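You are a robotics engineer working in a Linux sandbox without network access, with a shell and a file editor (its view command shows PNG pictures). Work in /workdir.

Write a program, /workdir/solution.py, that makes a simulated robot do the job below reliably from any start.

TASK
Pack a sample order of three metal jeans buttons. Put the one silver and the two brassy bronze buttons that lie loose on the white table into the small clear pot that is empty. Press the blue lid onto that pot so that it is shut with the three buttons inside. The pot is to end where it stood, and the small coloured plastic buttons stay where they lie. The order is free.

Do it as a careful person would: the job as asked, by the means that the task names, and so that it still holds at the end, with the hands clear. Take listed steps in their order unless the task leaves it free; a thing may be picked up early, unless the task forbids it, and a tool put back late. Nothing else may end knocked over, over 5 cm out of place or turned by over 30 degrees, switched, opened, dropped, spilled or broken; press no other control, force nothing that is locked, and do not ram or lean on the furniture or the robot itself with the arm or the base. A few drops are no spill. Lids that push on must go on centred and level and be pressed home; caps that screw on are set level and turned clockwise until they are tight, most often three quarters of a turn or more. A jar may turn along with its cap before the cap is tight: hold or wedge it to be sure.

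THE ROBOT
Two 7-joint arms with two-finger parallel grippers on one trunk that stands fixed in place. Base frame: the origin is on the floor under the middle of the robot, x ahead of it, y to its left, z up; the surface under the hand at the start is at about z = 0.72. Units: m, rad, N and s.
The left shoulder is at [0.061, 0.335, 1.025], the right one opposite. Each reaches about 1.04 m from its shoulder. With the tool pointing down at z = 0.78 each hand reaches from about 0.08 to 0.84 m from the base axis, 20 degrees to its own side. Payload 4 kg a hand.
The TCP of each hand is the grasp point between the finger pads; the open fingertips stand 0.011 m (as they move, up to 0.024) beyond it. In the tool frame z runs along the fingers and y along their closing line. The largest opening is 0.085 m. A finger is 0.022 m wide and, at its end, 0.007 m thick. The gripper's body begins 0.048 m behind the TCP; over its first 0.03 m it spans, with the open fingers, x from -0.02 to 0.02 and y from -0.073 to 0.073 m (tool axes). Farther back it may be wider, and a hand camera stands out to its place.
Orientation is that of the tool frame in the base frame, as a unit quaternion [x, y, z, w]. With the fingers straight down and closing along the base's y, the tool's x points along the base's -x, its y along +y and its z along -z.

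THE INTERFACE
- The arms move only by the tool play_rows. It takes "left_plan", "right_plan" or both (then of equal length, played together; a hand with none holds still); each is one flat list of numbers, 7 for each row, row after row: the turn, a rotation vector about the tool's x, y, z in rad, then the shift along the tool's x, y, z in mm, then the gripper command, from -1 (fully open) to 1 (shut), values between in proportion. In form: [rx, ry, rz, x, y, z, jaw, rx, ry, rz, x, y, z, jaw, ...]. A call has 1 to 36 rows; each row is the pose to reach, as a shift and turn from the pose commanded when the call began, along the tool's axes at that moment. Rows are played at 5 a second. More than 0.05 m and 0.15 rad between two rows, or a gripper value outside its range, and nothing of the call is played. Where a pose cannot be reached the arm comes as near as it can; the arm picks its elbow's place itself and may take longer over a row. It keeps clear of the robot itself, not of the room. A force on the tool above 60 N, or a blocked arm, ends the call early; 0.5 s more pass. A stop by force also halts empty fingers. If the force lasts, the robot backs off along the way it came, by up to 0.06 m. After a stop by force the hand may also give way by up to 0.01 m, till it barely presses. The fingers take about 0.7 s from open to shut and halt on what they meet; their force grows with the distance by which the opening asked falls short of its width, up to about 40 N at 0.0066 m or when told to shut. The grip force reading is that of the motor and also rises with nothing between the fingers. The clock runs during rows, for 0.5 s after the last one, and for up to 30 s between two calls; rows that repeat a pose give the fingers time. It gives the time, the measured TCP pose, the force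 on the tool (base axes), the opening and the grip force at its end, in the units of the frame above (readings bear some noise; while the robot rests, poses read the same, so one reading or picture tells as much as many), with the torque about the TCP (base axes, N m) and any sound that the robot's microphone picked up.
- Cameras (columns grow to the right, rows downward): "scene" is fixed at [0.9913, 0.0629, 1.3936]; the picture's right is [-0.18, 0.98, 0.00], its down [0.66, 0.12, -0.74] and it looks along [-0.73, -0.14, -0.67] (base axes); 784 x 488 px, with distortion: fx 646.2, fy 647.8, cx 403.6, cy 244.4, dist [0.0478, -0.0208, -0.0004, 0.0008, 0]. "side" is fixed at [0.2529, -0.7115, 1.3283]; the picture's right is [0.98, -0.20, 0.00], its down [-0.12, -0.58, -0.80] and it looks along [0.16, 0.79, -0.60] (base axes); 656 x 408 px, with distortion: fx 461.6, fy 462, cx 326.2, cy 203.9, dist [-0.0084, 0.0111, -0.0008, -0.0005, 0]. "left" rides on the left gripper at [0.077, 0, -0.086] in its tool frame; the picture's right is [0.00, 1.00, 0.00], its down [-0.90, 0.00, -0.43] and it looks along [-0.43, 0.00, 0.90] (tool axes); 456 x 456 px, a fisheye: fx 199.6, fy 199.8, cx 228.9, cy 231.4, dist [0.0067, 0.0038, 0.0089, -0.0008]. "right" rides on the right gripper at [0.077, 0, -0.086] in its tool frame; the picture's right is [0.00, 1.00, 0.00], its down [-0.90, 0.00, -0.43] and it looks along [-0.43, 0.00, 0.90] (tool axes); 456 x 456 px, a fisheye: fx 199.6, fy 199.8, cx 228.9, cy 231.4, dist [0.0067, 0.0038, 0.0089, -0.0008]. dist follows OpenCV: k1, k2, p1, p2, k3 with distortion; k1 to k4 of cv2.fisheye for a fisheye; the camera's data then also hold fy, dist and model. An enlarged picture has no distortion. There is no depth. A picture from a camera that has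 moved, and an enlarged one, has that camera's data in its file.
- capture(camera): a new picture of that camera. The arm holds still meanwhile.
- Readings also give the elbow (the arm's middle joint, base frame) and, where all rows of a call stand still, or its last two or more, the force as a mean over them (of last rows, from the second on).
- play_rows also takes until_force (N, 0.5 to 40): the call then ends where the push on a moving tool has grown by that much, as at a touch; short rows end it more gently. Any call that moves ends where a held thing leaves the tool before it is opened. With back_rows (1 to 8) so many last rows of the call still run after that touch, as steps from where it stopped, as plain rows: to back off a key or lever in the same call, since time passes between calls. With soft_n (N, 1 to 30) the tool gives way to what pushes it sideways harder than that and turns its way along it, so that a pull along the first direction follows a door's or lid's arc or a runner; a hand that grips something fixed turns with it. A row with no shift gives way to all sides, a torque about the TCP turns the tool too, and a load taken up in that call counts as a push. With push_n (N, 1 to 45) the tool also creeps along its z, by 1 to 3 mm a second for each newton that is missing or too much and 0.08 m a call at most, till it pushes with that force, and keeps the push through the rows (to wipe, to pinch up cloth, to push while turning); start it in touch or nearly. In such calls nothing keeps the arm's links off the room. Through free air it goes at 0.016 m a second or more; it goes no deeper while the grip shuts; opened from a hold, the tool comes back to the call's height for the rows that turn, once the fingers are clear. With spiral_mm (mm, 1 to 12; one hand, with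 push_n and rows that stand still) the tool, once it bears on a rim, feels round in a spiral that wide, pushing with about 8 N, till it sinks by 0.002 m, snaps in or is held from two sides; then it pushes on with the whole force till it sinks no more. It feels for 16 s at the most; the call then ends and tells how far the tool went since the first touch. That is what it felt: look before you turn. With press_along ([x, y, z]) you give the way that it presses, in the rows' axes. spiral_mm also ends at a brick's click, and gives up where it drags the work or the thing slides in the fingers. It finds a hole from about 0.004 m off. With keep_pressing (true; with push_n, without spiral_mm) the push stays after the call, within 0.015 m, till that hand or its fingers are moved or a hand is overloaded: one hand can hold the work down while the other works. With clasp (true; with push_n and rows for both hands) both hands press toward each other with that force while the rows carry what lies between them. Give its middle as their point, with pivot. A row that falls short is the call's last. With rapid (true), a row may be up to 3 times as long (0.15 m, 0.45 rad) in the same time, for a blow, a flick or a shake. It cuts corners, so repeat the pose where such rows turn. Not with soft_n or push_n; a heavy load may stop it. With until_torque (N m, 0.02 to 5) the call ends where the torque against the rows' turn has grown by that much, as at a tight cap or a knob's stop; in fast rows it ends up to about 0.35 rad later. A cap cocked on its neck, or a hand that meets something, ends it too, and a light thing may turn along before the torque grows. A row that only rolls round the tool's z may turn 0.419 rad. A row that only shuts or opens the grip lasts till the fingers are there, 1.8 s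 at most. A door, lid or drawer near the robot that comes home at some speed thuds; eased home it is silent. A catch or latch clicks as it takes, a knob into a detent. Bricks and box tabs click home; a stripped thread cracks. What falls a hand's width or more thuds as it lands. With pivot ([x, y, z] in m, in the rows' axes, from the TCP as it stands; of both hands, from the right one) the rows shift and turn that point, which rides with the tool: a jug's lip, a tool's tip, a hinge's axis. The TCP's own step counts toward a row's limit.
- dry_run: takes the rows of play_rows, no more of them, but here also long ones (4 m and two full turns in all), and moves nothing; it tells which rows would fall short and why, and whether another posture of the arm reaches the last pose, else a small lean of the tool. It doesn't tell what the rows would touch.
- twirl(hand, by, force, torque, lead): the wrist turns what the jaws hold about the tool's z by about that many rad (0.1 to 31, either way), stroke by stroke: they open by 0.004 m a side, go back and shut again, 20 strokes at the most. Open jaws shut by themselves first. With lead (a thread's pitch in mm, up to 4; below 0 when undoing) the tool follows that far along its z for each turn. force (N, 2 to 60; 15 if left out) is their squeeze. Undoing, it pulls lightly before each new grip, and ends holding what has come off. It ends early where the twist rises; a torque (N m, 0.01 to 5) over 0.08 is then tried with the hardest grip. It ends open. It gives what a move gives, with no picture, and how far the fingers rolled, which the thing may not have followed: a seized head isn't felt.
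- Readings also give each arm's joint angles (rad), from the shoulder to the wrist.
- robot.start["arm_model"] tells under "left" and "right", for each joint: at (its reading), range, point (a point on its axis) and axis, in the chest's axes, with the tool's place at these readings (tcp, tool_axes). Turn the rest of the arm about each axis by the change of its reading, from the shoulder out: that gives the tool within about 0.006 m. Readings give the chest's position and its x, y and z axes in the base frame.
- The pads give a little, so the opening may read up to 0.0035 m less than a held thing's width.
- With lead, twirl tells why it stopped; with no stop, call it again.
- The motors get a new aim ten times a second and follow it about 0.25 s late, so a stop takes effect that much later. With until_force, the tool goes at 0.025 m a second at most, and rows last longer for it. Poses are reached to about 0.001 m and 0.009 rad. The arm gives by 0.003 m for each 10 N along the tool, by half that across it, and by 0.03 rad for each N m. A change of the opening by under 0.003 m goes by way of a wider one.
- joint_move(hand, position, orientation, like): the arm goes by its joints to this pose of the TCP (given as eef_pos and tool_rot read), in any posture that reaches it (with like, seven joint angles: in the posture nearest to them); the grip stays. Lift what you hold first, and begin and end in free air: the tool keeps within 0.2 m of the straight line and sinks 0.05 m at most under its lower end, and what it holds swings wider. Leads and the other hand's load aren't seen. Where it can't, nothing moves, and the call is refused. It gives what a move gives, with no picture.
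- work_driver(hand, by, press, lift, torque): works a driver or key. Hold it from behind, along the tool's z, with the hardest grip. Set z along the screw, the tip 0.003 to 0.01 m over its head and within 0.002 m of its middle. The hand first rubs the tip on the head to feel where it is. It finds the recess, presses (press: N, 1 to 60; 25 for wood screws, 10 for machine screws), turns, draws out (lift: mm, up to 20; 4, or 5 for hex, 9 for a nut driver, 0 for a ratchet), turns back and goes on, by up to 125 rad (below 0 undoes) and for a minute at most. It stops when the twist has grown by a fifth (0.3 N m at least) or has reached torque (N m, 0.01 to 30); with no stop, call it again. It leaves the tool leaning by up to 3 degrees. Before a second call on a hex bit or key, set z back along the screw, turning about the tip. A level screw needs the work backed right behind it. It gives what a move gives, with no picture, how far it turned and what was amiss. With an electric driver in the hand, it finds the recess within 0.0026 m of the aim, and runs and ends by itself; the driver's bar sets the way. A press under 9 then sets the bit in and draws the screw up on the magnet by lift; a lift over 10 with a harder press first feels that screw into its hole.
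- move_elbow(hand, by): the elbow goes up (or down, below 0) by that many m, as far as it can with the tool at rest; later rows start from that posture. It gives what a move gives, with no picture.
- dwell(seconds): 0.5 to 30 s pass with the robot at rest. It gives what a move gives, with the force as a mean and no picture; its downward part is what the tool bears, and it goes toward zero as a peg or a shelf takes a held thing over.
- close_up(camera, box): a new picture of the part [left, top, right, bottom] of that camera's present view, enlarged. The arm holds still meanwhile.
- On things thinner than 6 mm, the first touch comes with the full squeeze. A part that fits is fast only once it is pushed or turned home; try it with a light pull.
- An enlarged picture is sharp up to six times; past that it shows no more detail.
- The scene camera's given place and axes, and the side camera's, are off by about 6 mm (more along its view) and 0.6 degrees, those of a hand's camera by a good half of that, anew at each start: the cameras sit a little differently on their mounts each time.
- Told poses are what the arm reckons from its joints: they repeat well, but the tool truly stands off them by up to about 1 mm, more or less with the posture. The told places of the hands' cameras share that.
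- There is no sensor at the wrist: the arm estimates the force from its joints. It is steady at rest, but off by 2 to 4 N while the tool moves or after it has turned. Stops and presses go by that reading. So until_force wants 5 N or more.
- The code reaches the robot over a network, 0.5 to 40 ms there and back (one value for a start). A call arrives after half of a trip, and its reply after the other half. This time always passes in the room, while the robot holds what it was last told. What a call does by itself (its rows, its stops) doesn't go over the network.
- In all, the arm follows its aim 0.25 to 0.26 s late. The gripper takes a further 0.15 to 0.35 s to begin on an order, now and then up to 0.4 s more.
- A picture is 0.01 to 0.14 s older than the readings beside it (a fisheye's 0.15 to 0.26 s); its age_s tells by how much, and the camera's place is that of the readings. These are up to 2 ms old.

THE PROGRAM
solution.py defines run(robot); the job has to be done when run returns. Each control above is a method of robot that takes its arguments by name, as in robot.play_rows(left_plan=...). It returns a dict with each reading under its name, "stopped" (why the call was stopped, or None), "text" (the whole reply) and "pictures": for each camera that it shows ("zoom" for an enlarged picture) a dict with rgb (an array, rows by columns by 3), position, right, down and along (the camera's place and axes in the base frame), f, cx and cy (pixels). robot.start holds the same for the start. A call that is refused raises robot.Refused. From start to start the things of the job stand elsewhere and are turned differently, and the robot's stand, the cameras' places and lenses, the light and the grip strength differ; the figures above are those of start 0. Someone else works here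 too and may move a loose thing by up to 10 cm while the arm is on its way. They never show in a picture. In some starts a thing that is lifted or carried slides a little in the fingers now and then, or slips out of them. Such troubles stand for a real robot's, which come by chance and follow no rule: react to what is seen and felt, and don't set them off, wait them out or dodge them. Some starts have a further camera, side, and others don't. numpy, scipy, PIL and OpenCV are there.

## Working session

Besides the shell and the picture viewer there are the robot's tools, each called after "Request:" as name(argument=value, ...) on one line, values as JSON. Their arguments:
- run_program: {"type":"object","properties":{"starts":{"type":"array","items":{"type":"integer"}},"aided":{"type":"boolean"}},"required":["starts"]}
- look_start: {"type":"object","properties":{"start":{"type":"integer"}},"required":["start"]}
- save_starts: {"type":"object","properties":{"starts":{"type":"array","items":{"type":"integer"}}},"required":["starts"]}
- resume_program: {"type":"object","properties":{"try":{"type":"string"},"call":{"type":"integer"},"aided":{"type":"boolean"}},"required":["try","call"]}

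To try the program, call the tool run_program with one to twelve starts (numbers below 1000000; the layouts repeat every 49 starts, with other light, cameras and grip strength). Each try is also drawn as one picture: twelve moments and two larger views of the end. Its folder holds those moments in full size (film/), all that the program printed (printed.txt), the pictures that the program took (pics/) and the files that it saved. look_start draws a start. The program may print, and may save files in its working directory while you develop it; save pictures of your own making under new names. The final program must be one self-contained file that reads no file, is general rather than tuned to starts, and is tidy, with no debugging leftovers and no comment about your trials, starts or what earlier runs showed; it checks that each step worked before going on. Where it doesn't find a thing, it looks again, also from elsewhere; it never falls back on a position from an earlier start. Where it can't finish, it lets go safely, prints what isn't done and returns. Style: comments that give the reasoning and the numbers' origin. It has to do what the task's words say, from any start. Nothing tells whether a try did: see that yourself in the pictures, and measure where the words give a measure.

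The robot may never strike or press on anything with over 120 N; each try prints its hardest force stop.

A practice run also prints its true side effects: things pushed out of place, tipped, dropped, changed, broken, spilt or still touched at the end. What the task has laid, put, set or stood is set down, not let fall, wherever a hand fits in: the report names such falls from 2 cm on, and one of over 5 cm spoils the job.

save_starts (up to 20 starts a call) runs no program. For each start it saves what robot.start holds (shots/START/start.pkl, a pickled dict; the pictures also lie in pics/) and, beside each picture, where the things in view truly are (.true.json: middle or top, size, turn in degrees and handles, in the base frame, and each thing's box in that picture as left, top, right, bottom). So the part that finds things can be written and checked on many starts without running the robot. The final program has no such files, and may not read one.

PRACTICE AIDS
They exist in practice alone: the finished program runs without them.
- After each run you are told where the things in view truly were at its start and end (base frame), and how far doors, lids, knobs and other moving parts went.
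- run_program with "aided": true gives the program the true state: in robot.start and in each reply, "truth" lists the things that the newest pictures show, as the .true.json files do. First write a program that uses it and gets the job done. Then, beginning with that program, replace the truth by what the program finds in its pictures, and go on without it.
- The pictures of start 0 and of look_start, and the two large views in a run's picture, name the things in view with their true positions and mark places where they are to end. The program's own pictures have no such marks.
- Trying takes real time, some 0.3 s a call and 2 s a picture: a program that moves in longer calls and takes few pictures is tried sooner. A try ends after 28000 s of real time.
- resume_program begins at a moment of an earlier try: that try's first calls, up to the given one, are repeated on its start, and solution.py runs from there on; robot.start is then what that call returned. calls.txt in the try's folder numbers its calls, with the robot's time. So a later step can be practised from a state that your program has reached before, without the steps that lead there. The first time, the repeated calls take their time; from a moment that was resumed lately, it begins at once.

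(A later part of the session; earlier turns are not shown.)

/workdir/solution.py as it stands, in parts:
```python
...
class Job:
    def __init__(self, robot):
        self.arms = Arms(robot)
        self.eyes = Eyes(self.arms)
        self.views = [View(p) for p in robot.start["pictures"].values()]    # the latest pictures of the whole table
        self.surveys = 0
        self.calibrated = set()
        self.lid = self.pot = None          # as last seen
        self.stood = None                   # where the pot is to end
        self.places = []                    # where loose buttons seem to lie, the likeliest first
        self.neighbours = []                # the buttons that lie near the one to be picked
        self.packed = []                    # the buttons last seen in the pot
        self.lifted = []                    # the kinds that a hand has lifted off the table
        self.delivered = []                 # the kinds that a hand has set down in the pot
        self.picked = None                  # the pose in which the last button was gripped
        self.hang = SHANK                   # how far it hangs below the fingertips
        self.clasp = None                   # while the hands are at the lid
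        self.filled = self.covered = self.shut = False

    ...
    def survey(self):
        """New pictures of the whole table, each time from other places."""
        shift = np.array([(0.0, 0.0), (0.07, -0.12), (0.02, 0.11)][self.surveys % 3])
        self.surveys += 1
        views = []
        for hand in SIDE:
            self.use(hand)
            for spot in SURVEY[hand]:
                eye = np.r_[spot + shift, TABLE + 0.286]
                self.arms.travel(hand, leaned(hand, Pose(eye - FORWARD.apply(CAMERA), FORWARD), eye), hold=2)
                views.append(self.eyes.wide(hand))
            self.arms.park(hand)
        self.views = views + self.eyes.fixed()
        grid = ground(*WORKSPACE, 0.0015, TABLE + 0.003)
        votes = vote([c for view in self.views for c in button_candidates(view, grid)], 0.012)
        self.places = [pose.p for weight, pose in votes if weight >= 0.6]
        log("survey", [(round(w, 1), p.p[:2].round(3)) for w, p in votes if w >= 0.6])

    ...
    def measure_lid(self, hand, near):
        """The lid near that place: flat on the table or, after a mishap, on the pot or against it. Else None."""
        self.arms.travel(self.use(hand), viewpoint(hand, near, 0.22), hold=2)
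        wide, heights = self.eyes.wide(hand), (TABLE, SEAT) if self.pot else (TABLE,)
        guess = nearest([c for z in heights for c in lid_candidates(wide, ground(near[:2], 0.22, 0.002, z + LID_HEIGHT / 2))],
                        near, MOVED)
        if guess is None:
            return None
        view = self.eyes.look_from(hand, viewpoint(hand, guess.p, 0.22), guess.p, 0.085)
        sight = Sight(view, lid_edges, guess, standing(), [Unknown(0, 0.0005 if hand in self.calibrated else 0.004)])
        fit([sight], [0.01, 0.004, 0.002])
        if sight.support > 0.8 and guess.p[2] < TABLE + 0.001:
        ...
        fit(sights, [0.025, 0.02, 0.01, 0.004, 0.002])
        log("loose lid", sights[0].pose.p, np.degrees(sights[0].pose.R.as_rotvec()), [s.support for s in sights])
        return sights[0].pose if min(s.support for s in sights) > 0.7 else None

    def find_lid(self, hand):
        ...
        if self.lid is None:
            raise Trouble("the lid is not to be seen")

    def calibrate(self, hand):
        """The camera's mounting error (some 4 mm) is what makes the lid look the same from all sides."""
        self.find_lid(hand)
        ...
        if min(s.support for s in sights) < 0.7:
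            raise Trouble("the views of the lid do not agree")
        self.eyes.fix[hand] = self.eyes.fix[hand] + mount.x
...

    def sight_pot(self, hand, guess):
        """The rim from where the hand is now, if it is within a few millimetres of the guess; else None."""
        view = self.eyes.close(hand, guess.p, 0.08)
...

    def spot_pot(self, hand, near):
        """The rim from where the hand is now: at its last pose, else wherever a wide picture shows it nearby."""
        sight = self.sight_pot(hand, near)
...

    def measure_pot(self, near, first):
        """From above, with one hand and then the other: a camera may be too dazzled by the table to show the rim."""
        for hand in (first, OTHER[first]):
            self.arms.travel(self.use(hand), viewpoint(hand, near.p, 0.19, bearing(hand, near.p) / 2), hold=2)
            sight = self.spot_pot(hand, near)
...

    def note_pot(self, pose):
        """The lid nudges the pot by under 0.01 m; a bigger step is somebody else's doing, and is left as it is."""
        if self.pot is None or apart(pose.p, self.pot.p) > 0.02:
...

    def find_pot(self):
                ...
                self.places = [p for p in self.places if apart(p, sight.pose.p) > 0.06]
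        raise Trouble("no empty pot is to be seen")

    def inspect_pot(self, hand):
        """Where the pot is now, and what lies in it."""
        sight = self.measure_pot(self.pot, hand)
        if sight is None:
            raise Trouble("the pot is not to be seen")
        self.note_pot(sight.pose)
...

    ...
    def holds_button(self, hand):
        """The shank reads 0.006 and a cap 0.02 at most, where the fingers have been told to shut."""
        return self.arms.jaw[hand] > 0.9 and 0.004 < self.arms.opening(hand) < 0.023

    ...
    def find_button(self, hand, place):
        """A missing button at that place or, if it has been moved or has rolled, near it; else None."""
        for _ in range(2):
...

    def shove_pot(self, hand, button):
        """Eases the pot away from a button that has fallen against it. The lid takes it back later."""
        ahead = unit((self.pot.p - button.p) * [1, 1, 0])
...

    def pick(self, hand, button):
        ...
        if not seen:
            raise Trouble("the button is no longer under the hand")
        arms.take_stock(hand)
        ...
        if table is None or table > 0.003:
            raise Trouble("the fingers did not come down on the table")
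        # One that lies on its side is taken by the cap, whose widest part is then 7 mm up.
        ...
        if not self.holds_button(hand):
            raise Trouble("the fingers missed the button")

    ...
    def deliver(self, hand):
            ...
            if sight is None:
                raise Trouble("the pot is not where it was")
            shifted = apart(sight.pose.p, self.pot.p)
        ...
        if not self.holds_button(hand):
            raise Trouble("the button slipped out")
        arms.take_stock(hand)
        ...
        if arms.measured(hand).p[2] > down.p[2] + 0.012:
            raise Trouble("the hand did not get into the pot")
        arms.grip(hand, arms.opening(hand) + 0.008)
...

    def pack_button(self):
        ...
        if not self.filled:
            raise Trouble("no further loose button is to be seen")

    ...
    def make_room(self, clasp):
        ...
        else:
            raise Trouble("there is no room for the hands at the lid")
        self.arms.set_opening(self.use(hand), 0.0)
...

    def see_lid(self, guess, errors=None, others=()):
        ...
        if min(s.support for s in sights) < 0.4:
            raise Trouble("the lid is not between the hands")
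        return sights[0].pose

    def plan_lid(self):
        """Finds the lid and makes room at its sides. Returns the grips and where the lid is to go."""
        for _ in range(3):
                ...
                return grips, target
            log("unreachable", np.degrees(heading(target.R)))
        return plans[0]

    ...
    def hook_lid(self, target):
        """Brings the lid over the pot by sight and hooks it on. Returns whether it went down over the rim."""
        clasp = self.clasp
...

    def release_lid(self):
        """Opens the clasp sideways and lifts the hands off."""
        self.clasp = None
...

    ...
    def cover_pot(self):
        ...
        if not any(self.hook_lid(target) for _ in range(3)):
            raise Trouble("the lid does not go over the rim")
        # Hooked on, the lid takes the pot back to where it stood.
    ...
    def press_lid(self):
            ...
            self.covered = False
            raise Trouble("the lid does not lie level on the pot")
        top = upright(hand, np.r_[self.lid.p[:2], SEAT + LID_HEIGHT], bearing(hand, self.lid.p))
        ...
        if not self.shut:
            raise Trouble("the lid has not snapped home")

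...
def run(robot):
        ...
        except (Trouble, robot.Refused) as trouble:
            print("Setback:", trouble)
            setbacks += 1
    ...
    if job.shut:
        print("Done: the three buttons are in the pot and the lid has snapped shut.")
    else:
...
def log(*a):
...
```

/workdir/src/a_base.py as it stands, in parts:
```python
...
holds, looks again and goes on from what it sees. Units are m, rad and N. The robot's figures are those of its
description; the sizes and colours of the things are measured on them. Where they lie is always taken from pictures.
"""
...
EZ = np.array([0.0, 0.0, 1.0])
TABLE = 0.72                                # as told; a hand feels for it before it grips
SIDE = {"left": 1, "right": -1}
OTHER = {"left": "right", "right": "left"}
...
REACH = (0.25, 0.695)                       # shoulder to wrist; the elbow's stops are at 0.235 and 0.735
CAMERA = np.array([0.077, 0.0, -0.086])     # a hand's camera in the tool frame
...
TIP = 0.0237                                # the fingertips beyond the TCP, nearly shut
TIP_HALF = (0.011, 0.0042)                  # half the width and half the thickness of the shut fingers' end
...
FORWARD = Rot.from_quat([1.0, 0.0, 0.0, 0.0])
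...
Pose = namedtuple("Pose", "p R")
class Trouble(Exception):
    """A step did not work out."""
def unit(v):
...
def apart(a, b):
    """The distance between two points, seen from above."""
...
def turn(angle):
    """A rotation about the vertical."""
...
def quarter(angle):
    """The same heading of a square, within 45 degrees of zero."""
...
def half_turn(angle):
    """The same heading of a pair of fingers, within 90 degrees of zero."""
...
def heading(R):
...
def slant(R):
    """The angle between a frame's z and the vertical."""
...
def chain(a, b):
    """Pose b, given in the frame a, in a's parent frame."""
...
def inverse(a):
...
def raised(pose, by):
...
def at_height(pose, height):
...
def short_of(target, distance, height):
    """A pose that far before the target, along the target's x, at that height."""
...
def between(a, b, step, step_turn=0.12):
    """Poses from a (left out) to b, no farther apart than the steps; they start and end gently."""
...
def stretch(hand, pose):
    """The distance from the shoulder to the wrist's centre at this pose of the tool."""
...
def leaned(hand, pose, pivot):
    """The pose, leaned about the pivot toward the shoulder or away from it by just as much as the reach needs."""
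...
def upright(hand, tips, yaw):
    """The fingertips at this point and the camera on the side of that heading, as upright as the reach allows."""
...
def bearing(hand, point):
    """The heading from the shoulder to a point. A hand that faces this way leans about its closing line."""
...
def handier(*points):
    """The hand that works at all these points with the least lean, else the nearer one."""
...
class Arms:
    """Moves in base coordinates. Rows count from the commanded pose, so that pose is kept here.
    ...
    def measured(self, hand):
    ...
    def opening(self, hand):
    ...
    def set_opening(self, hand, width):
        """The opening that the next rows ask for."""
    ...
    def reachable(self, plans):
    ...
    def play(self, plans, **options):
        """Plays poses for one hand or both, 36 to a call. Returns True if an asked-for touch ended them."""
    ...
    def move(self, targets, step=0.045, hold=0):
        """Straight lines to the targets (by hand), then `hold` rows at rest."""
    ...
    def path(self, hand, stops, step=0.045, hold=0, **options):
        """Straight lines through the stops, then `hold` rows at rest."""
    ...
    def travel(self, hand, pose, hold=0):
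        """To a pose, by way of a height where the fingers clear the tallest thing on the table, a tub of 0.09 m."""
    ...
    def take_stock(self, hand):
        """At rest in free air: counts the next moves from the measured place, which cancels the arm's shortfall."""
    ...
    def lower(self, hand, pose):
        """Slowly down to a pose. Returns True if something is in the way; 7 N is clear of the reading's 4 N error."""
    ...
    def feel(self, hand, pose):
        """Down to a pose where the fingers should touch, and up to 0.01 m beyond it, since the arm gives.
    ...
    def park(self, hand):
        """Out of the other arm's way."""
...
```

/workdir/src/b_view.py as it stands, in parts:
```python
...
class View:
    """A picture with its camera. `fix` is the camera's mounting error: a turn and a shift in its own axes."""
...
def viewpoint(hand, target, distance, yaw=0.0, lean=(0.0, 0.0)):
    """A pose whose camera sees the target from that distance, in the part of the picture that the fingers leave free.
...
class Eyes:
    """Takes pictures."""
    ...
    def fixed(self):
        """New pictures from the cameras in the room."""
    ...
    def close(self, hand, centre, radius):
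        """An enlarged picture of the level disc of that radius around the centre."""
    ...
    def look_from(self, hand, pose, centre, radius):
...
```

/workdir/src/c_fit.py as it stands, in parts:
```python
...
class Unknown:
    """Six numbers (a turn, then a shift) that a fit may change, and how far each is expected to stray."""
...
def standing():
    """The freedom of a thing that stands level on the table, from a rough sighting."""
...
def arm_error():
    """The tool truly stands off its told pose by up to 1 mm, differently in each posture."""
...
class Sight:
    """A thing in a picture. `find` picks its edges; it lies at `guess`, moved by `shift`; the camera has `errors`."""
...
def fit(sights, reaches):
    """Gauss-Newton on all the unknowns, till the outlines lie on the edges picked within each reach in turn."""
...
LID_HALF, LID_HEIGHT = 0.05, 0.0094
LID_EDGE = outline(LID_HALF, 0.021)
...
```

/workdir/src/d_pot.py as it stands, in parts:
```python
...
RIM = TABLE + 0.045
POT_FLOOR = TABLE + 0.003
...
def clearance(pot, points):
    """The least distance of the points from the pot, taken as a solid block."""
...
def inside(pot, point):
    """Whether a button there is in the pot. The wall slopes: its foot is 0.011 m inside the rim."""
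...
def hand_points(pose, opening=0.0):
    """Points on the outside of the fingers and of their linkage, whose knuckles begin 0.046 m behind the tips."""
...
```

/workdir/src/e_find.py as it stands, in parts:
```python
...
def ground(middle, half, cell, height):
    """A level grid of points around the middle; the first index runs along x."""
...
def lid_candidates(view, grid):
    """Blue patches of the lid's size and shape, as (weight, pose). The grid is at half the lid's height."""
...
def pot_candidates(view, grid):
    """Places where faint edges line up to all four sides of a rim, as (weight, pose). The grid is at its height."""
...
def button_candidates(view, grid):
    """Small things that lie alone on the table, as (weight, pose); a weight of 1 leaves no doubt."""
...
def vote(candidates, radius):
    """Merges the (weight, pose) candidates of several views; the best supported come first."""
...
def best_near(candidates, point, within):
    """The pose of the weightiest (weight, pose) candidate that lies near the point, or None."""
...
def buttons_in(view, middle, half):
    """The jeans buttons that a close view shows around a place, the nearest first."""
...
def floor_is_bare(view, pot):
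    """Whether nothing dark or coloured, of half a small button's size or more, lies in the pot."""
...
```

```bash
cd /workdir && cat > src/f_clasp.py <<'EOF'


# ---------------------------------------------------------------- holding the lid
SQUEEZE = -0.004            # each shut hand aims this far into the lid's side; the arms' give turns that into 7 N
LOOSE = 0.008               # the gap to the lid's side as the hands come and go
STATIONS = (0.115, 0.04)    # the lid this far short of the pot: the cameras see all of the rim, then its far part
SEAT = RIM - 0.005          # the foot of a lid that lies on the pot, not yet pressed
ALOFT = RIM + 0.004         # the foot of a carried thing: clear of the rim, and under 0.05 m above the table
# The lid has about 0.5 mm of play on the rim, less than cameras and arms are good for. So its skirt is hooked over one
# corner and nudges the light pot into line as it is levelled: (ahead, to the right, degrees tipped). It nudges one way
# at a time, since in a diagonal move friction at the side that touches first would keep the other side from closing.
HOOK = [(-0.003, -0.003, 6), (-0.003, 0.002, 6), (0.002, 0.0025, 6), (0.0025, 0.003, 4),
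        (0.0025, 0.005, 3.5), (0.0045, 0.0055, 3), (0.005, 0.007, 0)]


def side_grip(side, tilt, lean):
    """A hand's pose in the lid's frame: tilted outward, so that the hands clear each other, and leaned to the robot.

    The end of the shut fingers meets the lid's side along one edge, centred, and stays 0.8 mm above the lid's foot."""
    outward, ahead = np.array([0.0, side, 0.0]), np.array([1.0, 0.0, 0.0])
    up, x = np.cos(lean) * EZ - np.sin(lean) * ahead, np.cos(lean) * ahead + np.sin(lean) * EZ
    z, inward = -np.sin(tilt) * outward - np.cos(tilt) * up, -np.cos(tilt) * outward + np.sin(tilt) * up
    lowest = 0.0008 + 2 * TIP_HALF[1] * np.sin(tilt) * np.cos(lean)
    length = min(2 * TIP_HALF[0], (0.009 - lowest) / max(np.sin(lean), 1e-3))       # the part below the lid's top
    contact = outward * LID_HALF + EZ * (lowest + length / 2 * np.sin(lean))
    return Pose(contact - x * (length / 2 - TIP_HALF[0]) - inward * TIP_HALF[1] - z * TIP,
                Rot.from_matrix(np.column_stack([x, np.cross(z, x), z])))


def levelled(pose, height):
    return Pose(np.r_[pose.p[:2], height], turn(heading(pose.R)))


def plan_clasps(lid, pot):
    """Ways to take the lid to the pot, as (grips, target), the easiest first."""
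    plans = []
    for k in range(-1, 2):
        yaw = quarter(heading(pot.R)) + k * np.pi / 2
        if abs(yaw) > np.radians(68):       # turned farther, one hand gets in front of the other
            continue
        target = Pose(np.r_[pot.p[:2], SEAT], turn(yaw))
        frames = [lid, short_of(target, STATIONS[0], ALOFT), target]
        total, grips = np.degrees(yaw) ** 2 / 8, {}
        for hand, side in SIDE.items():
            options = []
            for tilt, lean in itertools.product(range(10, 41, 5), range(0, 41, 5)):
                grip = side_grip(side, np.radians(tilt), np.radians(lean))
                spans = [stretch(hand, chain(frame, grip)) for frame in frames]
                beyond = max(0.0, max(spans) - REACH[1], REACH[0] - min(spans))
                # At 25 degrees of tilt the wrists are well apart, and at 20 of lean the cameras look past the lid.
                # A millimetre out of reach weighs as much as a degree off that.
                options.append(((tilt - 25) ** 2 + (lean - 20) ** 2 / 2 + (beyond * 1000) ** 2, grip))
            cost, grips[hand] = min(options, key=lambda o: o[0])
            total += cost
        plans.append((total, grips, target))
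    return [plan[1:] for plan in sorted(plans, key=lambda plan: plan[0])]


def hooked(target, ahead, right, degrees):
    """The lid that far off the pot, tipped toward its near left corner.

    That corner, 0.062 m from the middle, hangs 3.2 mm below the rim: two thirds of the depth of the skirt."""
    tip = np.radians(degrees)
    return chain(at_height(target, RIM - 0.0032 + 0.062 * np.sin(tip)),
                 Pose(np.array([ahead, -right, 0.0]), Rot.from_rotvec(-tip * unit(np.array([1.0, 1.0, 0.0])))))


def is_seated(lid):
    """Whether the skirt is at least 1 mm below the rim all round; one side on the rim leaves it at 0."""
    return lid.p[2] + LID_HALF * slant(lid.R) < RIM - 0.001


def lies_on_table(lid):
    """A lid that rests on a button or against the pot has its middle over 3 mm up."""
    return lid.p[2] < TABLE + 0.003


class Clasp:
    """Both hands at the lid's sides. `lid` is where the lid is, as last seen and moved since; `grips` count from it."""

    def __init__(self, arms, grips, lid):
        self.arms, self.grips, self.lid, self.gap = arms, grips, lid, LOOSE

    def hands(self, lid, gap):
        return {h: chain(lid, Pose(g.p + [0.0, SIDE[h] * gap, 0.0], g.R)) for h, g in self.grips.items()}

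    def room(self, lid, pot):
        """How far the hands would be from the pot as they come down beside a lid at this pose."""
        return min(clearance(pot, hand_points(pose)) for pose in self.hands(lid, LOOSE).values())

    def seen_at(self, lid):
        """Takes note of how the lid really lies between the hands."""
        slip = chain(inverse(lid), self.lid)
        self.grips, self.lid = {h: chain(slip, g) for h, g in self.grips.items()}, lid

    def set_gap(self, gap):
        self.arms.move(self.hands(self.lid, gap), step=0.002, hold=1)
        self.gap = gap

    def carry(self, *stops, step=0.02):
        """Both hands as one, through these poses of the lid; a step also counts at the lid's corners."""
        way = [f for a, b in zip([self.lid, *stops], stops) for f in between(a, b, step, min(0.06, step / 0.06))]
        self.arms.play({h: [self.hands(f, self.gap)[h] for f in way + [stops[-1]] * 2] for h in SIDE})
        self.lid = stops[-1]
EOF
cat > src/g_job.py <<'EOF'


# ---------------------------------------------------------------- the job
ORDER = Counter(silver=1, bronze=2)
WORKSPACE = ((0.55, -0.12), (0.4, 0.55))    # middle and half sizes of the table that the arms can reach
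# Where the hands' cameras go to picture it: from 0.29 m up, each sees some 0.2 m around itself well.
SURVEY = {"left": [(0.64, 0.05), (0.36, 0.08)], "right": [(0.64, -0.25), (0.36, -0.17), (0.36, -0.42)]}
# Headings and leans for the six views of the lid: headings tell a camera's shift from the lid's, leans from its turn.
CALIBRATION = [(80, (0, 0)), (0, (0.35, 0)), (0, (0, 0.25)), (-80, (-0.3, 0)), (-140, (0, 0)), (-20, (0, -0.4))]
MOVED = 0.13                # somebody may move a thing by 0.1 m; a rough sighting adds 0.03
OPEN = 0.036                # fingers around a button: 8 mm to spare on each side
# A button lies on its face. Its edge is too thin to grip, as the pads ride up the dome; so it is taken by the shank.
SHANK = 0.004               # fingertips above the table: at the dome's top, 4 mm down the shank
ELBOW_ROOM = 0.03           # from a button to the pot; the fingers' linkage is 0.02 m wide on each side
SETBACKS = 20               # how often a step may fail before the job is given up


class Job:
    """What is known of the table, and the steps of the work."""

    def __init__(self, robot):
        self.arms = Arms(robot)
        self.eyes = Eyes(self.arms)
        # Besides the steps' own checks: a refused call, and a fit or a search that a picture gives nothing to work on.
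        self.mishaps = (Trouble, robot.Refused, ArithmeticError, ValueError, cv2.error)
        self.setbacks = self.surveys = 0
        self.views = [View(p) for p in robot.start["pictures"].values()]    # the latest pictures of the whole table
        self.calibrated = set()
        self.lid = self.pot = None          # as last seen
        self.stood = None                   # where the pot is to end
        self.places = []                    # where loose buttons seem to lie, the likeliest first
        self.neighbours = []                # the buttons that lie near the one to be picked
        self.lifted = set()                 # the kinds that a hand has lifted off the table
        self.packed = []                    # the buttons last seen in the pot
        self.put_in = Counter()             # those seen there at any time, or set down there since
        self.picked = None                  # the pose in which the last button was gripped
        self.hang = SHANK                   # how far it hangs below the fingertips
        self.clasp = None                   # while the hands are at the lid
        self.filled = self.covered = self.shut = False

    def missing(self):
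        return list((ORDER - Counter(b.kind for b in self.packed)).elements())

    def use(self, hand):
        self.arms.park(OTHER[hand])
        return hand

    # ------------------------------------------------------------ finding things
    def survey(self):
        """New pictures of the whole table, each time from other places."""
        shift = np.array([(0.0, 0.0), (0.07, -0.12), (0.02, 0.11)][self.surveys % 3])
        self.surveys += 1
        views = []
        for hand in SIDE:
            self.use(hand)
            for spot in SURVEY[hand]:
                eye = np.r_[spot + shift, TABLE + 0.286]
                self.arms.travel(hand, leaned(hand, Pose(eye - FORWARD.apply(CAMERA), FORWARD), eye), hold=2)
                views.append(self.eyes.wide(hand))
            self.arms.park(hand)
        self.views = views + self.eyes.fixed()
        grid = ground(*WORKSPACE, 0.0015, TABLE + 0.003)
        votes = vote([c for view in self.views for c in button_candidates(view, grid)], 0.012)
        self.places = [pose.p for weight, pose in votes if weight >= 0.6]       # one sure sighting or two doubtful
        log("survey", [(round(w, 1), p.p[:2].round(3)) for w, p in votes if w >= 0.6])

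    def search(self, finder, height):
        """Where the pictures of the whole table show a big thing, the likeliest place first."""
        grid = ground(*WORKSPACE, 0.002, height)
        return [pose for _, pose in vote([c for view in self.views for c in finder(view, grid)], 0.03)]

    def measure_lid(self, hand, near):
        """The lid near that place: flat on the table, on the pot or, after a mishap, aslant. Else None."""
        self.arms.travel(self.use(hand), viewpoint(hand, near, 0.22), hold=2)
        wide = self.eyes.wide(hand)
        grids = [ground(near[:2], MOVED + 0.09, 0.002, z + LID_HEIGHT / 2) for z in (TABLE, SEAT)[:2 if self.pot else 1]]
        guess = best_near([c for grid in grids for c in lid_candidates(wide, grid)], near, MOVED)
        if guess is None:
            return None
        view = self.eyes.look_from(hand, viewpoint(hand, guess.p, 0.22), guess.p, 0.085)
        sight = Sight(view, lid_edges, guess, standing(), [Unknown(0, 0.0005 if hand in self.calibrated else 0.004)])
        fit([sight], [0.01, 0.004, 0.002])
        if sight.support > 0.8 and lies_on_table(guess):
            return sight.pose
        if self.pot is None:
            return None
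        # Its height and tilt show only in views from several sides.
        poses = [viewpoint(hand, guess.p, 0.22, 0.0, lean) for lean in ((0.3, 0), (-0.3, 0), (0, -0.3))]
        views, shift = [self.eyes.look_from(hand, pose, guess.p, 0.1) for pose in poses], Unknown(0.3, 0.02)
        sights = [Sight(view, lid_edges, guess, shift, [arm_error()]) for view in views]
        fit(sights, [0.025, 0.02, 0.01, 0.004, 0.002])
        log("loose lid", sights[0].pose.p, np.degrees(sights[0].pose.R.as_rotvec()), [s.support for s in sights])
        return sights[0].pose if min(s.support for s in sights) > 0.7 else None

    def lid_places(self):
        """Where it was, then where the pictures of the table show it, then where new pictures do."""
        if self.lid:
            yield self.lid.p
        yield from (pose.p for pose in self.search(lid_candidates, TABLE + LID_HEIGHT / 2)[:2])
        self.survey()
        yield from (pose.p for pose in self.search(lid_candidates, TABLE + LID_HEIGHT / 2)[:2])

    def find_lid(self, hand):
        for place in self.lid_places():
            lid = self.measure_lid(hand, place)
            if lid:
                self.lid = lid
                return
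        raise Trouble("the lid is not to be seen")

    def calibrate(self, hand):
        """The camera's mounting error (some 4 mm) is what makes the lid look the same from all sides."""
        self.arms.park(self.use(hand))      # an arm may start in any posture
        self.find_lid(hand)
        shift, mount, sights = standing(), Unknown(0.006, 0.0035), []
        for degrees, lean in CALIBRATION:
            pose = viewpoint(hand, self.lid.p, 0.22, np.radians(degrees) * SIDE[hand], lean)
            view = self.eyes.look_from(hand, pose, self.lid.p, 0.085)
            sights.append(Sight(view, lid_edges, self.lid, shift, [mount, arm_error()]))
        fit(sights, [0.012, 0.005, 0.002, 0.002])
        log("calibrate", hand, min(s.support for s in sights), sights[0].pose.p)
        if min(s.support for s in sights) < 0.7:
            raise Trouble("the views of the lid do not agree")
        self.eyes.fix[hand] = self.eyes.fix[hand] + mount.x
        self.lid = sights[0].pose
        self.calibrated.add(hand)

    def sight_pot(self, hand, guess):
        """The rim from where the hand is now, if it is within a few millimetres of the guess; else None."""
        sight = Sight(self.eyes.close(hand, guess.p, 0.08), rim_edges, guess, standing(), [Unknown(0, 0.0005)])
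        fit([sight], [0.006, 0.003, 0.0015])
        log("pot", hand, sight.pose.p[:2], round(np.degrees(heading(sight.pose.R)), 1), sight.support)
        return sight if sight.support > 0.7 else None

    def spot_pot(self, hand, near):
        """The rim from where the hand is now: at its last pose, else wherever a wide picture shows it nearby."""
        sight = self.sight_pot(hand, near)
        if sight is None:
            found = pot_candidates(self.eyes.wide(hand), ground(near.p[:2], MOVED + 0.07, 0.0015, RIM))
            guess = best_near(found, near.p, MOVED)
            sight = guess and self.sight_pot(hand, guess)
        return sight

    def measure_pot(self, near, first):
        """From above, with one hand and then the other: a camera may be too dazzled by the table to show the rim.

        After a setback it looks from a little aside, where the highlights fall differently."""
        lean = [(0, 0), (0, -0.12), (0.12, 0), (-0.12, 0)][self.setbacks % 4]
        for hand in (first, OTHER[first]):
            yaw = bearing(hand, near.p) / 2
            self.arms.travel(self.use(hand), viewpoint(hand, near.p, 0.19, yaw, lean), hold=2)
            sight = self.spot_pot(hand, near)
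            if sight and apart(sight.pose.p, near.p) > 0.02:
                self.arms.travel(hand, viewpoint(hand, sight.pose.p, 0.19, yaw, lean), hold=2)
                sight = self.sight_pot(hand, sight.pose)
            if sight:
                return sight
        return None

    def note_pot(self, pose):
        """The lid nudges the pot by under 0.01 m; a bigger step is somebody else's doing, and is left as it is."""
        if self.pot is None or apart(pose.p, self.pot.p) > 0.02:
            self.stood = pose.p
        self.pot = pose

    def find_pot(self):
        self.survey()
        for guess in self.search(pot_candidates, RIM)[:4]:
            sight = self.measure_pot(guess, handier(guess.p))
            if sight and floor_is_bare(sight.view, sight.pose):
                self.note_pot(sight.pose)
                return
            if sight:                       # what lies in another pot is not loose
                self.places = [p for p in self.places if apart(p, sight.pose.p) > 0.06]
        raise Trouble("no empty pot is to be seen")

    def inspect_pot(self, hand):
        """Where the pot is now, and what lies in it."""
        sight = self.measure_pot(self.pot, hand)
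        if sight is None:
            raise Trouble("the pot is not to be seen")
        self.note_pot(sight.pose)
        # Glare in the pot may look like silver, so a kind counts only once a hand has lifted it.
        self.packed = [b for b in buttons_in(sight.view, self.pot.p, 0.045)
                       if inside(self.pot, b.p) and b.kind in self.lifted]
        self.put_in |= Counter(b.kind for b in self.packed)
        self.filled = self.filled or not self.missing()
        log("packed", [(b.kind, b.tipped) for b in self.packed])

    # ------------------------------------------------------------ the buttons
    def holds_button(self, hand):
        """The shank reads 0.006 and a cap 0.02 at most, where the fingers have been told to shut."""
        return self.arms.jaw[hand] > 0.9 and 0.004 < self.arms.opening(hand) < 0.023

    def grasp_heading(self, hand, button):
        """Square to the table's near edge, as a button may lie right on it, unless the lean or a neighbour forbids."""
        def cost(yaw):
            pose = upright(hand, button.p, yaw)
            uneven = abs(pose.R.apply([0.0, 1.0, 0.0])[2])      # one finger would meet the table before the other
            fingers = hand_points(pose, OPEN)
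            gaps = [clearance(self.pot, fingers)]
            gaps.append(clearance(raised(self.lid, LID_HEIGHT), fingers) - 0.003)       # like a low pot, but wider
            for other in self.neighbours:   # from a finger's end, 22 by 7 mm, to a cap of 20 mm
                x, y, _ = abs(turn(-yaw).apply(other.p - button.p))
                gaps.append(np.hypot(max(0.0, x - TIP_HALF[0]), max(0.0, abs(y - OPEN / 2 - 0.0035) - 0.0035)) - 0.01)
            # A radian of heading weighs as much as a degree of unevenness, or as 2 mm short of an 8 mm gap.
            return abs(yaw) + 50 * uneven + 500 * sum(max(0.0, 0.008 - gap) for gap in gaps)

        return min([bearing(hand, button.p), *np.radians(np.arange(-90, 91, 15))], key=cost)

    def find_button(self, hand, place):
        """A missing button at that place or, if it has been moved or has rolled, near it; else None."""
        for _ in range(2):
            self.arms.set_opening(hand, OPEN)
            view = self.eyes.look_from(hand, upright(hand, place + 0.09 * EZ, bearing(hand, place) / 2), place, 0.06)
            seen = [b for b in buttons_in(view, place, 0.045) if not inside(self.pot, b.p)]
            log("button", hand, place[:2], [(b.p[:2], b.kind, b.tipped) for b in seen])
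            button = next((b for b in seen if b.kind in self.missing()), None)
            if button:
                self.neighbours = [b for b in seen if b is not button]
                return button
            found = button_candidates(self.eyes.wide(hand), ground(place[:2], MOVED + 0.03, 0.0015, TABLE + 0.003))
            known = [*self.places, place, *(b.p for b in seen)]
            guess = best_near([(weight, pose) for weight, pose in found if weight == 1 and not inside(self.pot, pose.p)
                               and min(apart(pose.p, p) for p in known) > 0.015], place, MOVED)
            if guess is None:
                break
            place = guess.p
        return None

    def push(self, hand, start, end, back, step):
        """The shut fingers come down at the start, push to the end, and leave upward from `back`."""
        self.arms.set_opening(self.use(hand), 0.0)
        self.arms.travel(hand, raised(start, 0.045))
        if self.arms.lower(hand, start):
            raise Trouble("the fingers did not get down to push")
        self.arms.path(hand, [end, back, raised(back, 0.05)], step=step)

    def shove_pot(self, hand, button):
        """Eases the pot away from a button that has fallen against it. The lid takes it back later."""
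        ahead = unit((self.pot.p - button.p) * [1, 1, 0])
        yaw = half_turn(np.arctan2(ahead[1], ahead[0]))
        # The narrow side of the fingers pushes toward the pot's middle; their tips pass 0.02 m over the button.
        start, end = (upright(hand, button.p + ahead * d + 0.02 * EZ, yaw) for d in (-0.025, ELBOW_ROOM - TIP_HALF[0]))
        self.push(hand, start, end, start, 0.005)
        self.pot = Pose(self.pot.p + ahead * (ELBOW_ROOM - clearance(self.pot, button.p[None])), self.pot.R)
        self.inspect_pot(hand)

    def pick(self, hand, button):
        """A last look from 0.03 m above, a touch on the table for the true height, then the grip."""
        arms, yaw = self.arms, self.grasp_heading(hand, button)
        hover = raised(upright(hand, button.p, yaw), 0.03)
        arms.path(hand, [raised(hover, 0.06), hover], hold=2)
        seen = buttons_in(self.eyes.close(hand, button.p, 0.035), button.p, 0.012)
        if not seen:
            raise Trouble("the button is no longer under the hand")
        arms.take_stock(hand)
        pose = upright(hand, seen[0].p, yaw)
        # A leaning finger meets the table with its corner; at this opening it is 1.2 mm shorter than when shut.
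        corner = TIP_HALF[0] * np.sin(slant(pose.R))
        table = arms.feel(hand, raised(pose, corner - 0.0012))
        if table is None or table > 0.003:
            raise Trouble("the fingers did not come down on the table")
        # One that lies on its side is taken by the cap, whose widest part is then 7 mm up.
        self.hang = max(0.002 if seen[0].tipped else SHANK, corner + 0.001)
        self.picked = raised(pose, table + self.hang)
        arms.path(hand, [self.picked])
        arms.grip(hand, 0.0025)             # 3.5 mm short of the shank: about half of the full force
        self.lifted.add(button.kind)
        arms.path(hand, [raised(self.picked, 0.015)], step=0.008)
        log("lifted", table, arms.opening(hand))
        if not self.holds_button(hand):
            raise Trouble("the fingers missed the button")

    def carry_to_pot(self, hand):
        """Carries the button low, so that it takes no harm if it slips. Returns the heading at which it arrives."""
        arms = self.arms
        for _ in range(3):
            natural = bearing(hand, self.pot.p)
            yaw = natural + quarter(heading(self.pot.R) - natural)
            # Here the camera is right over the pot and the button is beside it, just above the rim.
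            station = upright(hand, short_of(Pose(self.pot.p, turn(yaw)), CAMERA[0], ALOFT + self.hang).p, yaw)
            # Within 0.19 m the hand keeps above the rim, in case somebody has moved the pot this way.
            start = arms.aim[hand]
            corner = [start, *(p for p in between(start, station, 0.01) if apart(p.p, self.pot.p) > 0.19)][-1]
            stops = [at_height(corner, start.p[2]), at_height(corner, station.p[2]), station]
            arms.path(hand, stops, step=0.03, hold=2)
            sight = self.spot_pot(hand, self.pot)
            if sight is None:
                raise Trouble("the pot is not where it was")
            shifted = apart(sight.pose.p, self.pot.p)
            self.note_pot(sight.pose)
            if shifted < 0.01:
                break
        if not self.holds_button(hand):
            raise Trouble("the button slipped out")
        return yaw

    def set_down_in_pot(self, hand, yaw):
        """On the pot's middle line, where the opening fingers stay clear of the walls, and away from the others."""
        arms, floor = self.arms, np.r_[self.pot.p[:2], POT_FLOOR]
        spots = [floor + turn(yaw).apply([d, 0.0, 0.0]) for d in np.linspace(0.022, -0.022, 15)]
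        spot = max(spots, key=lambda s: min([apart(s, b.p) for b in self.packed], default=0.0))
        down = raised(upright(hand, spot, yaw), self.hang + 0.0005)
        # A leaning hand stops higher if its outer knuckle (0.035 m out, 0.046 m up) would meet the rim.
        down = raised(down, max(0.0, 0.035 * np.sin(slant(down.R)) - 0.005))
        along = down.R.apply(EZ)
        over = Pose(down.p + along * (arms.aim[hand].p[2] - down.p[2]) / along[2], down.R)
        arms.take_stock(hand)
        arms.path(hand, [over], step=0.02)
        arms.lower(hand, down)
        log("down", arms.measured(hand).p - down.p, arms.opening(hand))
        if arms.measured(hand).p[2] > down.p[2] + 0.012:        # another button under it holds it 0.009 m up
            raise Trouble("the hand did not get into the pot")
        arms.grip(hand, arms.opening(hand) + 0.008)
        arms.path(hand, [over, raised(over, 0.02)], step=0.02)

    def transfer(self, hand, button):
        try:
            self.pick(hand, button)
            self.set_down_in_pot(hand, self.carry_to_pot(hand))
        except Trouble:
            # Its next turn comes after the others, which may have been in the way. It will be found where it is put
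            # back or, if it is lost, near the fingers.
            tips = chain(self.arms.measured(hand), Pose(TIP * EZ, Rot.identity())).p
            self.places.insert(len(self.missing()) - 1, button.p if self.holds_button(hand) else np.r_[tips[:2], TABLE])
            raise
        self.put_in[button.kind] += 1
        self.inspect_pot(hand)

    def pack_button(self):
        fresh = not self.places
        if fresh:
            self.survey()
            self.inspect_pot(handier(self.pot.p))
        while self.places and self.missing():
            place = self.places.pop(0)
            if inside(self.pot, place):
                continue
            hand = self.use(handier(place, np.r_[self.pot.p[:2], POT_FLOOR]))
            button = self.find_button(hand, place)
            if button is None:
                continue
            if clearance(self.pot, button.p[None]) > ELBOW_ROOM - 0.008:
                self.transfer(hand, button)
            else:
                self.places.insert(0, button.p)
                self.shove_pot(hand, button)
            return
        # Buttons that were set down in the pot may hide each other there; the bare table then shows that all are in.
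        self.filled = self.filled or (fresh and not ORDER - self.put_in)
        if not self.filled:
            raise Trouble("no further loose button is to be seen")

    def put_button_back(self, hand):
        """Over the rim and down to where it was gripped."""
        start = self.arms.aim[hand]
        if apart(start.p, self.picked.p) > 0.01:
            height = max(start.p[2], self.picked.p[2] + ALOFT - TABLE)
            self.arms.path(hand, [at_height(start, height), at_height(self.picked, height)], step=0.03)
        self.arms.lower(hand, self.picked)
        self.arms.grip(hand, self.arms.opening(hand) + 0.008)

    # ------------------------------------------------------------ the lid
    def make_room(self, clasp):
        """Pushes the lid along the table till the hands fit at its sides: inward, as it may lie at the table's edge."""
        hand, lid = handier(self.lid.p), self.lid
        yaws = sorted(heading(lid.R) + np.arange(4) * np.pi / 2, key=lambda a: turn(a).apply([1.0, 0.0, 0.0]) @ lid.p)
        for yaw, distance in itertools.product(yaws[:2], np.arange(0.03, 0.2, 0.01)):
            ahead = turn(yaw).apply([1.0, 0.0, 0.0])
            # The flat of the fingers meets the middle of the lid's side, 2 mm above the table.
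            contact = np.r_[lid.p[:2], TABLE + 0.002] - ahead * (LID_HALF + TIP_HALF[1])
            facing = half_turn(yaw + np.pi / 2 - np.pi / 8) + np.pi / 8
            start, end = (upright(hand, contact + ahead * d, facing) for d in (-LOOSE, distance))
            lids = [Pose(lid.p + ahead * d, lid.R) for d in np.linspace(0, distance, 9)]
            gaps = [clearance(self.pot, place(pose, LID_EDGE[0])) for pose in lids]
            # Neither lid nor fingers may touch the pot, and the lid may go 0.01 m astray as it slides.
            if (min(gaps) > min(gaps[0], 0.005) - 0.001 and clearance(self.pot, hand_points(start)) > 0.004
                    and clasp.room(lids[-1], self.pot) > 0.018):
                self.push(hand, start, end, Pose(end.p - ahead * LOOSE, end.R), 0.012)
                self.lid = lids[-1]
                log("slid", np.degrees(yaw), distance, self.lid.p)
                return
        raise Trouble("there is no room for the hands at the lid")

    def see_lid(self, guess, errors=None, others=()):
        """The lid between the hands, from both their cameras; `others` share the cameras' errors and are fitted too."""
        errors, shift = errors or {h: [Unknown(0.002, 0.001)] for h in SIDE}, Unknown(0.1, 0.01)
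        sights = [Sight(self.eyes.close(h, guess.p, 0.075), lid_edges, guess, shift, errors[h]) for h in SIDE]
        fit([*others, *sights], [0.01, 0.004, 0.002, 0.0015])
        log("lid", (shift.x[3:] * 1000).round(1), np.degrees(shift.x[:3]).round(1), np.round([s.support for s in [*others, *sights]], 2))
        if min(s.support for s in sights) < 0.4:                # the fingers hide three tenths of the outline
            raise Trouble("the lid is not between the hands")
        return sights[0].pose

    def plan_lid(self):
        """Finds the lid and makes room at its sides. Returns the grips and where the lid is to go."""
        for _ in range(3):
            self.find_lid(handier(self.lid.p))
            yaw = heading(self.lid.R)
            self.lid = Pose(self.lid.p, self.lid.R * turn(quarter(yaw) - yaw))
            plans = plan_clasps(self.lid, self.pot)
            clasp = Clasp(self.arms, plans[0][0], self.lid)
            log("room", self.lid.p, np.degrees(yaw), clasp.room(self.lid, self.pot))
            if self.lid.p[2] > SEAT - 0.005 or clasp.room(self.lid, self.pot) > 0.006:
                break
            self.make_room(clasp)
        else:
            raise Trouble("there is no room for the hands at the lid")
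        for hand in SIDE:
            self.arms.set_opening(hand, 0.0)
            self.arms.park(hand)
        for grips, target in plans:
            stops = [raised(self.lid, 0.05), self.lid, short_of(target, STATIONS[0], ALOFT), hooked(target, *HOOK[2])]
            way = [Clasp(self.arms, grips, lid).hands(lid, LOOSE) for lid in (*stops, target)]
            if self.arms.reachable({h: [hands[h] for hands in way] for h in SIDE}):
                return grips, target
            log("unreachable", np.degrees(heading(target.R)))
        return plans[0]

    def take_lid(self, grips):
        """A last look from 0.05 m above; then down, together, and up far enough to see that the lid comes along."""
        clasp = Clasp(self.arms, grips, raised(self.lid, 0.05))
        self.arms.move(clasp.hands(raised(self.lid, 0.12), 0.05))
        self.arms.move(clasp.hands(clasp.lid, LOOSE), step=0.03, hold=2)
        seen = self.see_lid(self.lid)
        self.lid = levelled(seen, TABLE) if lies_on_table(seen) else seen
        self.clasp = clasp
        clasp.carry(raised(self.lid, 0.01), self.lid, step=0.01)
        clasp.set_gap(SQUEEZE)
        clasp.carry(raised(self.lid, 0.015), step=0.008)
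        clasp.seen_at(self.see_lid(clasp.lid))

    def hook_lid(self, target):
        """Brings the lid over the pot by sight and hooks it on. Returns whether it went down over the rim."""
        clasp = self.clasp
        clasp.carry(levelled(clasp.lid, max(ALOFT, clasp.lid.p[2])))
        # Lid and rim are fitted in the same cameras, so what is left of the cameras' errors cancels between them.
        mounts, shift, rims = {h: Unknown(0.003, 0.001) for h in SIDE}, standing(), []
        pot = target = Pose(self.pot.p, target.R)
        for distance, least in zip(STATIONS, (0.6, 0.2)):       # the share of the rim that has to show
            clasp.carry(short_of(target, distance, ALOFT))
            errors = {h: [mounts[h], Unknown(0.0005, 0.0003)] for h in SIDE}
            rims += [Sight(self.eyes.close(h, pot.p, 0.075), rim_edges, pot, shift, errors[h]) for h in SIDE]
            fit(rims, [0.005, 0.003])
            clasp.seen_at(self.see_lid(clasp.lid, errors, rims))
            if max(s.support for s in rims[-2:]) < least:
                raise Trouble("the pot is not where it was")
            target = rims[0].pose
            clasp.carry(short_of(target, distance, ALOFT))
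        way = [hooked(target, *stop) for stop in HOOK]
        clasp.carry(at_height(Pose(way[0].p, target.R), ALOFT), step=0.012)
        clasp.carry(*way, step=0.0012)
        self.pot = at_height(way[-1], RIM)
        seen = self.see_lid(clasp.lid)
        log("hooked", is_seated(seen), seen.p)
        if not is_seated(seen):
            clasp.carry(raised(clasp.lid, 0.012), step=0.003)
            clasp.seen_at(self.see_lid(clasp.lid))
        return is_seated(seen)

    def release_lid(self):
        """Opens the clasp sideways and lifts the hands off."""
        self.clasp = None
        outward = unit((self.arms.aim["left"].p - self.arms.aim["right"].p) * [1, 1, 0]) * (LOOSE - SQUEEZE)
        for rise, step in ((0.0, 0.002), (0.06, 0.02)):
            poses = {h: Pose(pose.p + outward * SIDE[h] + rise * EZ, pose.R) for h, pose in self.arms.aim.items()}
            self.arms.move(poses, step=step)

    def put_lid_back(self):
        """Where it was taken from, or in front of the pot if there is no room there."""
        clasp, spot = self.clasp, self.lid
        if not lies_on_table(spot) or clasp.room(spot, self.pot) < 0.005:
            spot = short_of(Pose(self.pot.p, turn(quarter(heading(self.pot.R)))), 0.13, TABLE)
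        clasp.seen_at(self.see_lid(clasp.lid))
        clasp.carry(levelled(clasp.lid, ALOFT + 0.001), levelled(spot, ALOFT + 0.001))
        clasp.carry(raised(spot, 0.001), step=0.008)
        self.lid = spot

    def cover_pot(self):
        grips, target = self.plan_lid()
        self.arms.sounds.clear()
        self.take_lid(grips)
        if not any(self.hook_lid(target) for _ in range(3)):
            raise Trouble("the lid does not go over the rim")
        # Hooked on, the lid takes the pot back to where it stood.
        self.pot = Pose(np.r_[self.stood[:2], RIM], self.pot.R)
        self.clasp.carry(at_height(self.pot, self.clasp.lid.p[2]), at_height(self.pot, SEAT + 0.0005), step=0.0015)
        self.lid, self.covered = at_height(self.pot, SEAT), True
        self.release_lid()

    def press_lid(self):
        """Presses in the middle with shut fingers till it snaps; then it must be no higher than its seat."""
        arms, hand = self.arms, handier(self.pot.p)
        self.find_lid(hand)
        if self.lid.p[2] < SEAT - 0.005 or not is_seated(self.lid):
            self.covered = False
            raise Trouble("the lid does not lie level on the pot")
        top = upright(hand, np.r_[self.lid.p[:2], SEAT + LID_HEIGHT], bearing(hand, self.lid.p))
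        arms.set_opening(hand, 0.0)
        arms.travel(hand, raised(top, 0.02), hold=1)
        arms.take_stock(hand)
        if arms.feel(hand, top) is None:
            raise Trouble("the lid was not under the fingers")
        for force in (25, 38):              # it snaps at under 20 N; the arm gives 0.012 m at 38 N
            arms.path(hand, [raised(top, -0.022)], step=0.001, until_force=force)
            log("press", arms.measured(hand).p - top.p, arms.sounds)
            arms.path(hand, [raised(top, 0.006)], step=0.004, hold=1)
            snapped = any("snap" in sound for sound in arms.sounds)
            if snapped:
                break
        height = arms.feel(hand, top)
        log("after", height)
        arms.path(hand, [raised(top, 0.03)], step=0.01)
        self.shut = snapped and height is not None and height < 0.0015      # it would be 0.005 higher on the rim
        if not self.shut:
            raise Trouble("the lid has not snapped home")

    # ------------------------------------------------------------ all together
    def next_step(self):
        uncalibrated = [hand for hand in SIDE if hand not in self.calibrated]
        if uncalibrated:
            self.calibrate(uncalibrated[0])
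        elif self.pot is None:
            self.find_pot()
        elif not self.filled:
            self.pack_button()
        elif not self.covered:
            self.cover_pot()
        else:
            self.press_lid()

    def attempt(self, step, *args):
        """Returns whether the step worked, and says what went wrong if it did not."""
        try:
            step(*args)
        except self.mishaps as mishap:
            print("Setback:", mishap)
            log(__import__("traceback").format_exc() if not isinstance(mishap, Trouble) else "SETBACK " + str(mishap))
            return False
        return True

    def clear_hands(self):
        """Sets down what is held and parks the hands. Each part is tried, whatever became of the one before."""
        if self.clasp:
            self.attempt(self.put_lid_back)
            self.attempt(self.release_lid)
        for hand in filter(self.holds_button, SIDE):
            self.attempt(self.put_button_back, hand)
        self.attempt(self.arms.rise, SIDE)
        for hand in SIDE:
            self.attempt(self.arms.park, hand)

    def work(self):
        while not self.shut and self.setbacks < SETBACKS:
            if not self.attempt(self.next_step):
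                self.setbacks += 1
                self.clear_hands()
                if self.pot and not self.covered:
                    self.attempt(self.inspect_pot, handier(self.pot.p))
        self.clear_hands()


def run(robot):
    job = Job(robot)
    job.work()
    if job.shut:
        print("Done: the three buttons are in the pot and the lid has snapped shut.")
    elif job.filled:
        print("Not done: the three buttons are in the pot, but the lid is not pressed onto it.")
    else:
        print(f"Not done: the pot is open and lacks these buttons: {', '.join(job.missing())}.")
EOF
sed -i '/^from functools import partial/d' src/a_base.py
cat > final.sh <<'EOF'
cd /workdir; cat src/a_base.py src/b_view.py src/c_fit.py src/d_pot.py src/e_find.py src/f_clasp.py src/g_job.py | grep -v '^ *log(' > solution.py; python -c "import solution"; awk 'length > 120 {print FILENAME": "FNR": "length}' solution.py; grep -n 'log(' solution.py | grep -v 'np.log('; python -m pyflakes solution.py
EOF
sh final.sh; sh build.sh; diff <(sed -n 1,400p src_034/g_job.py | grep -n "partial") /dev/null | head
```

```text
solution.py: 984: 121
python3.13: No module named pyflakes
```

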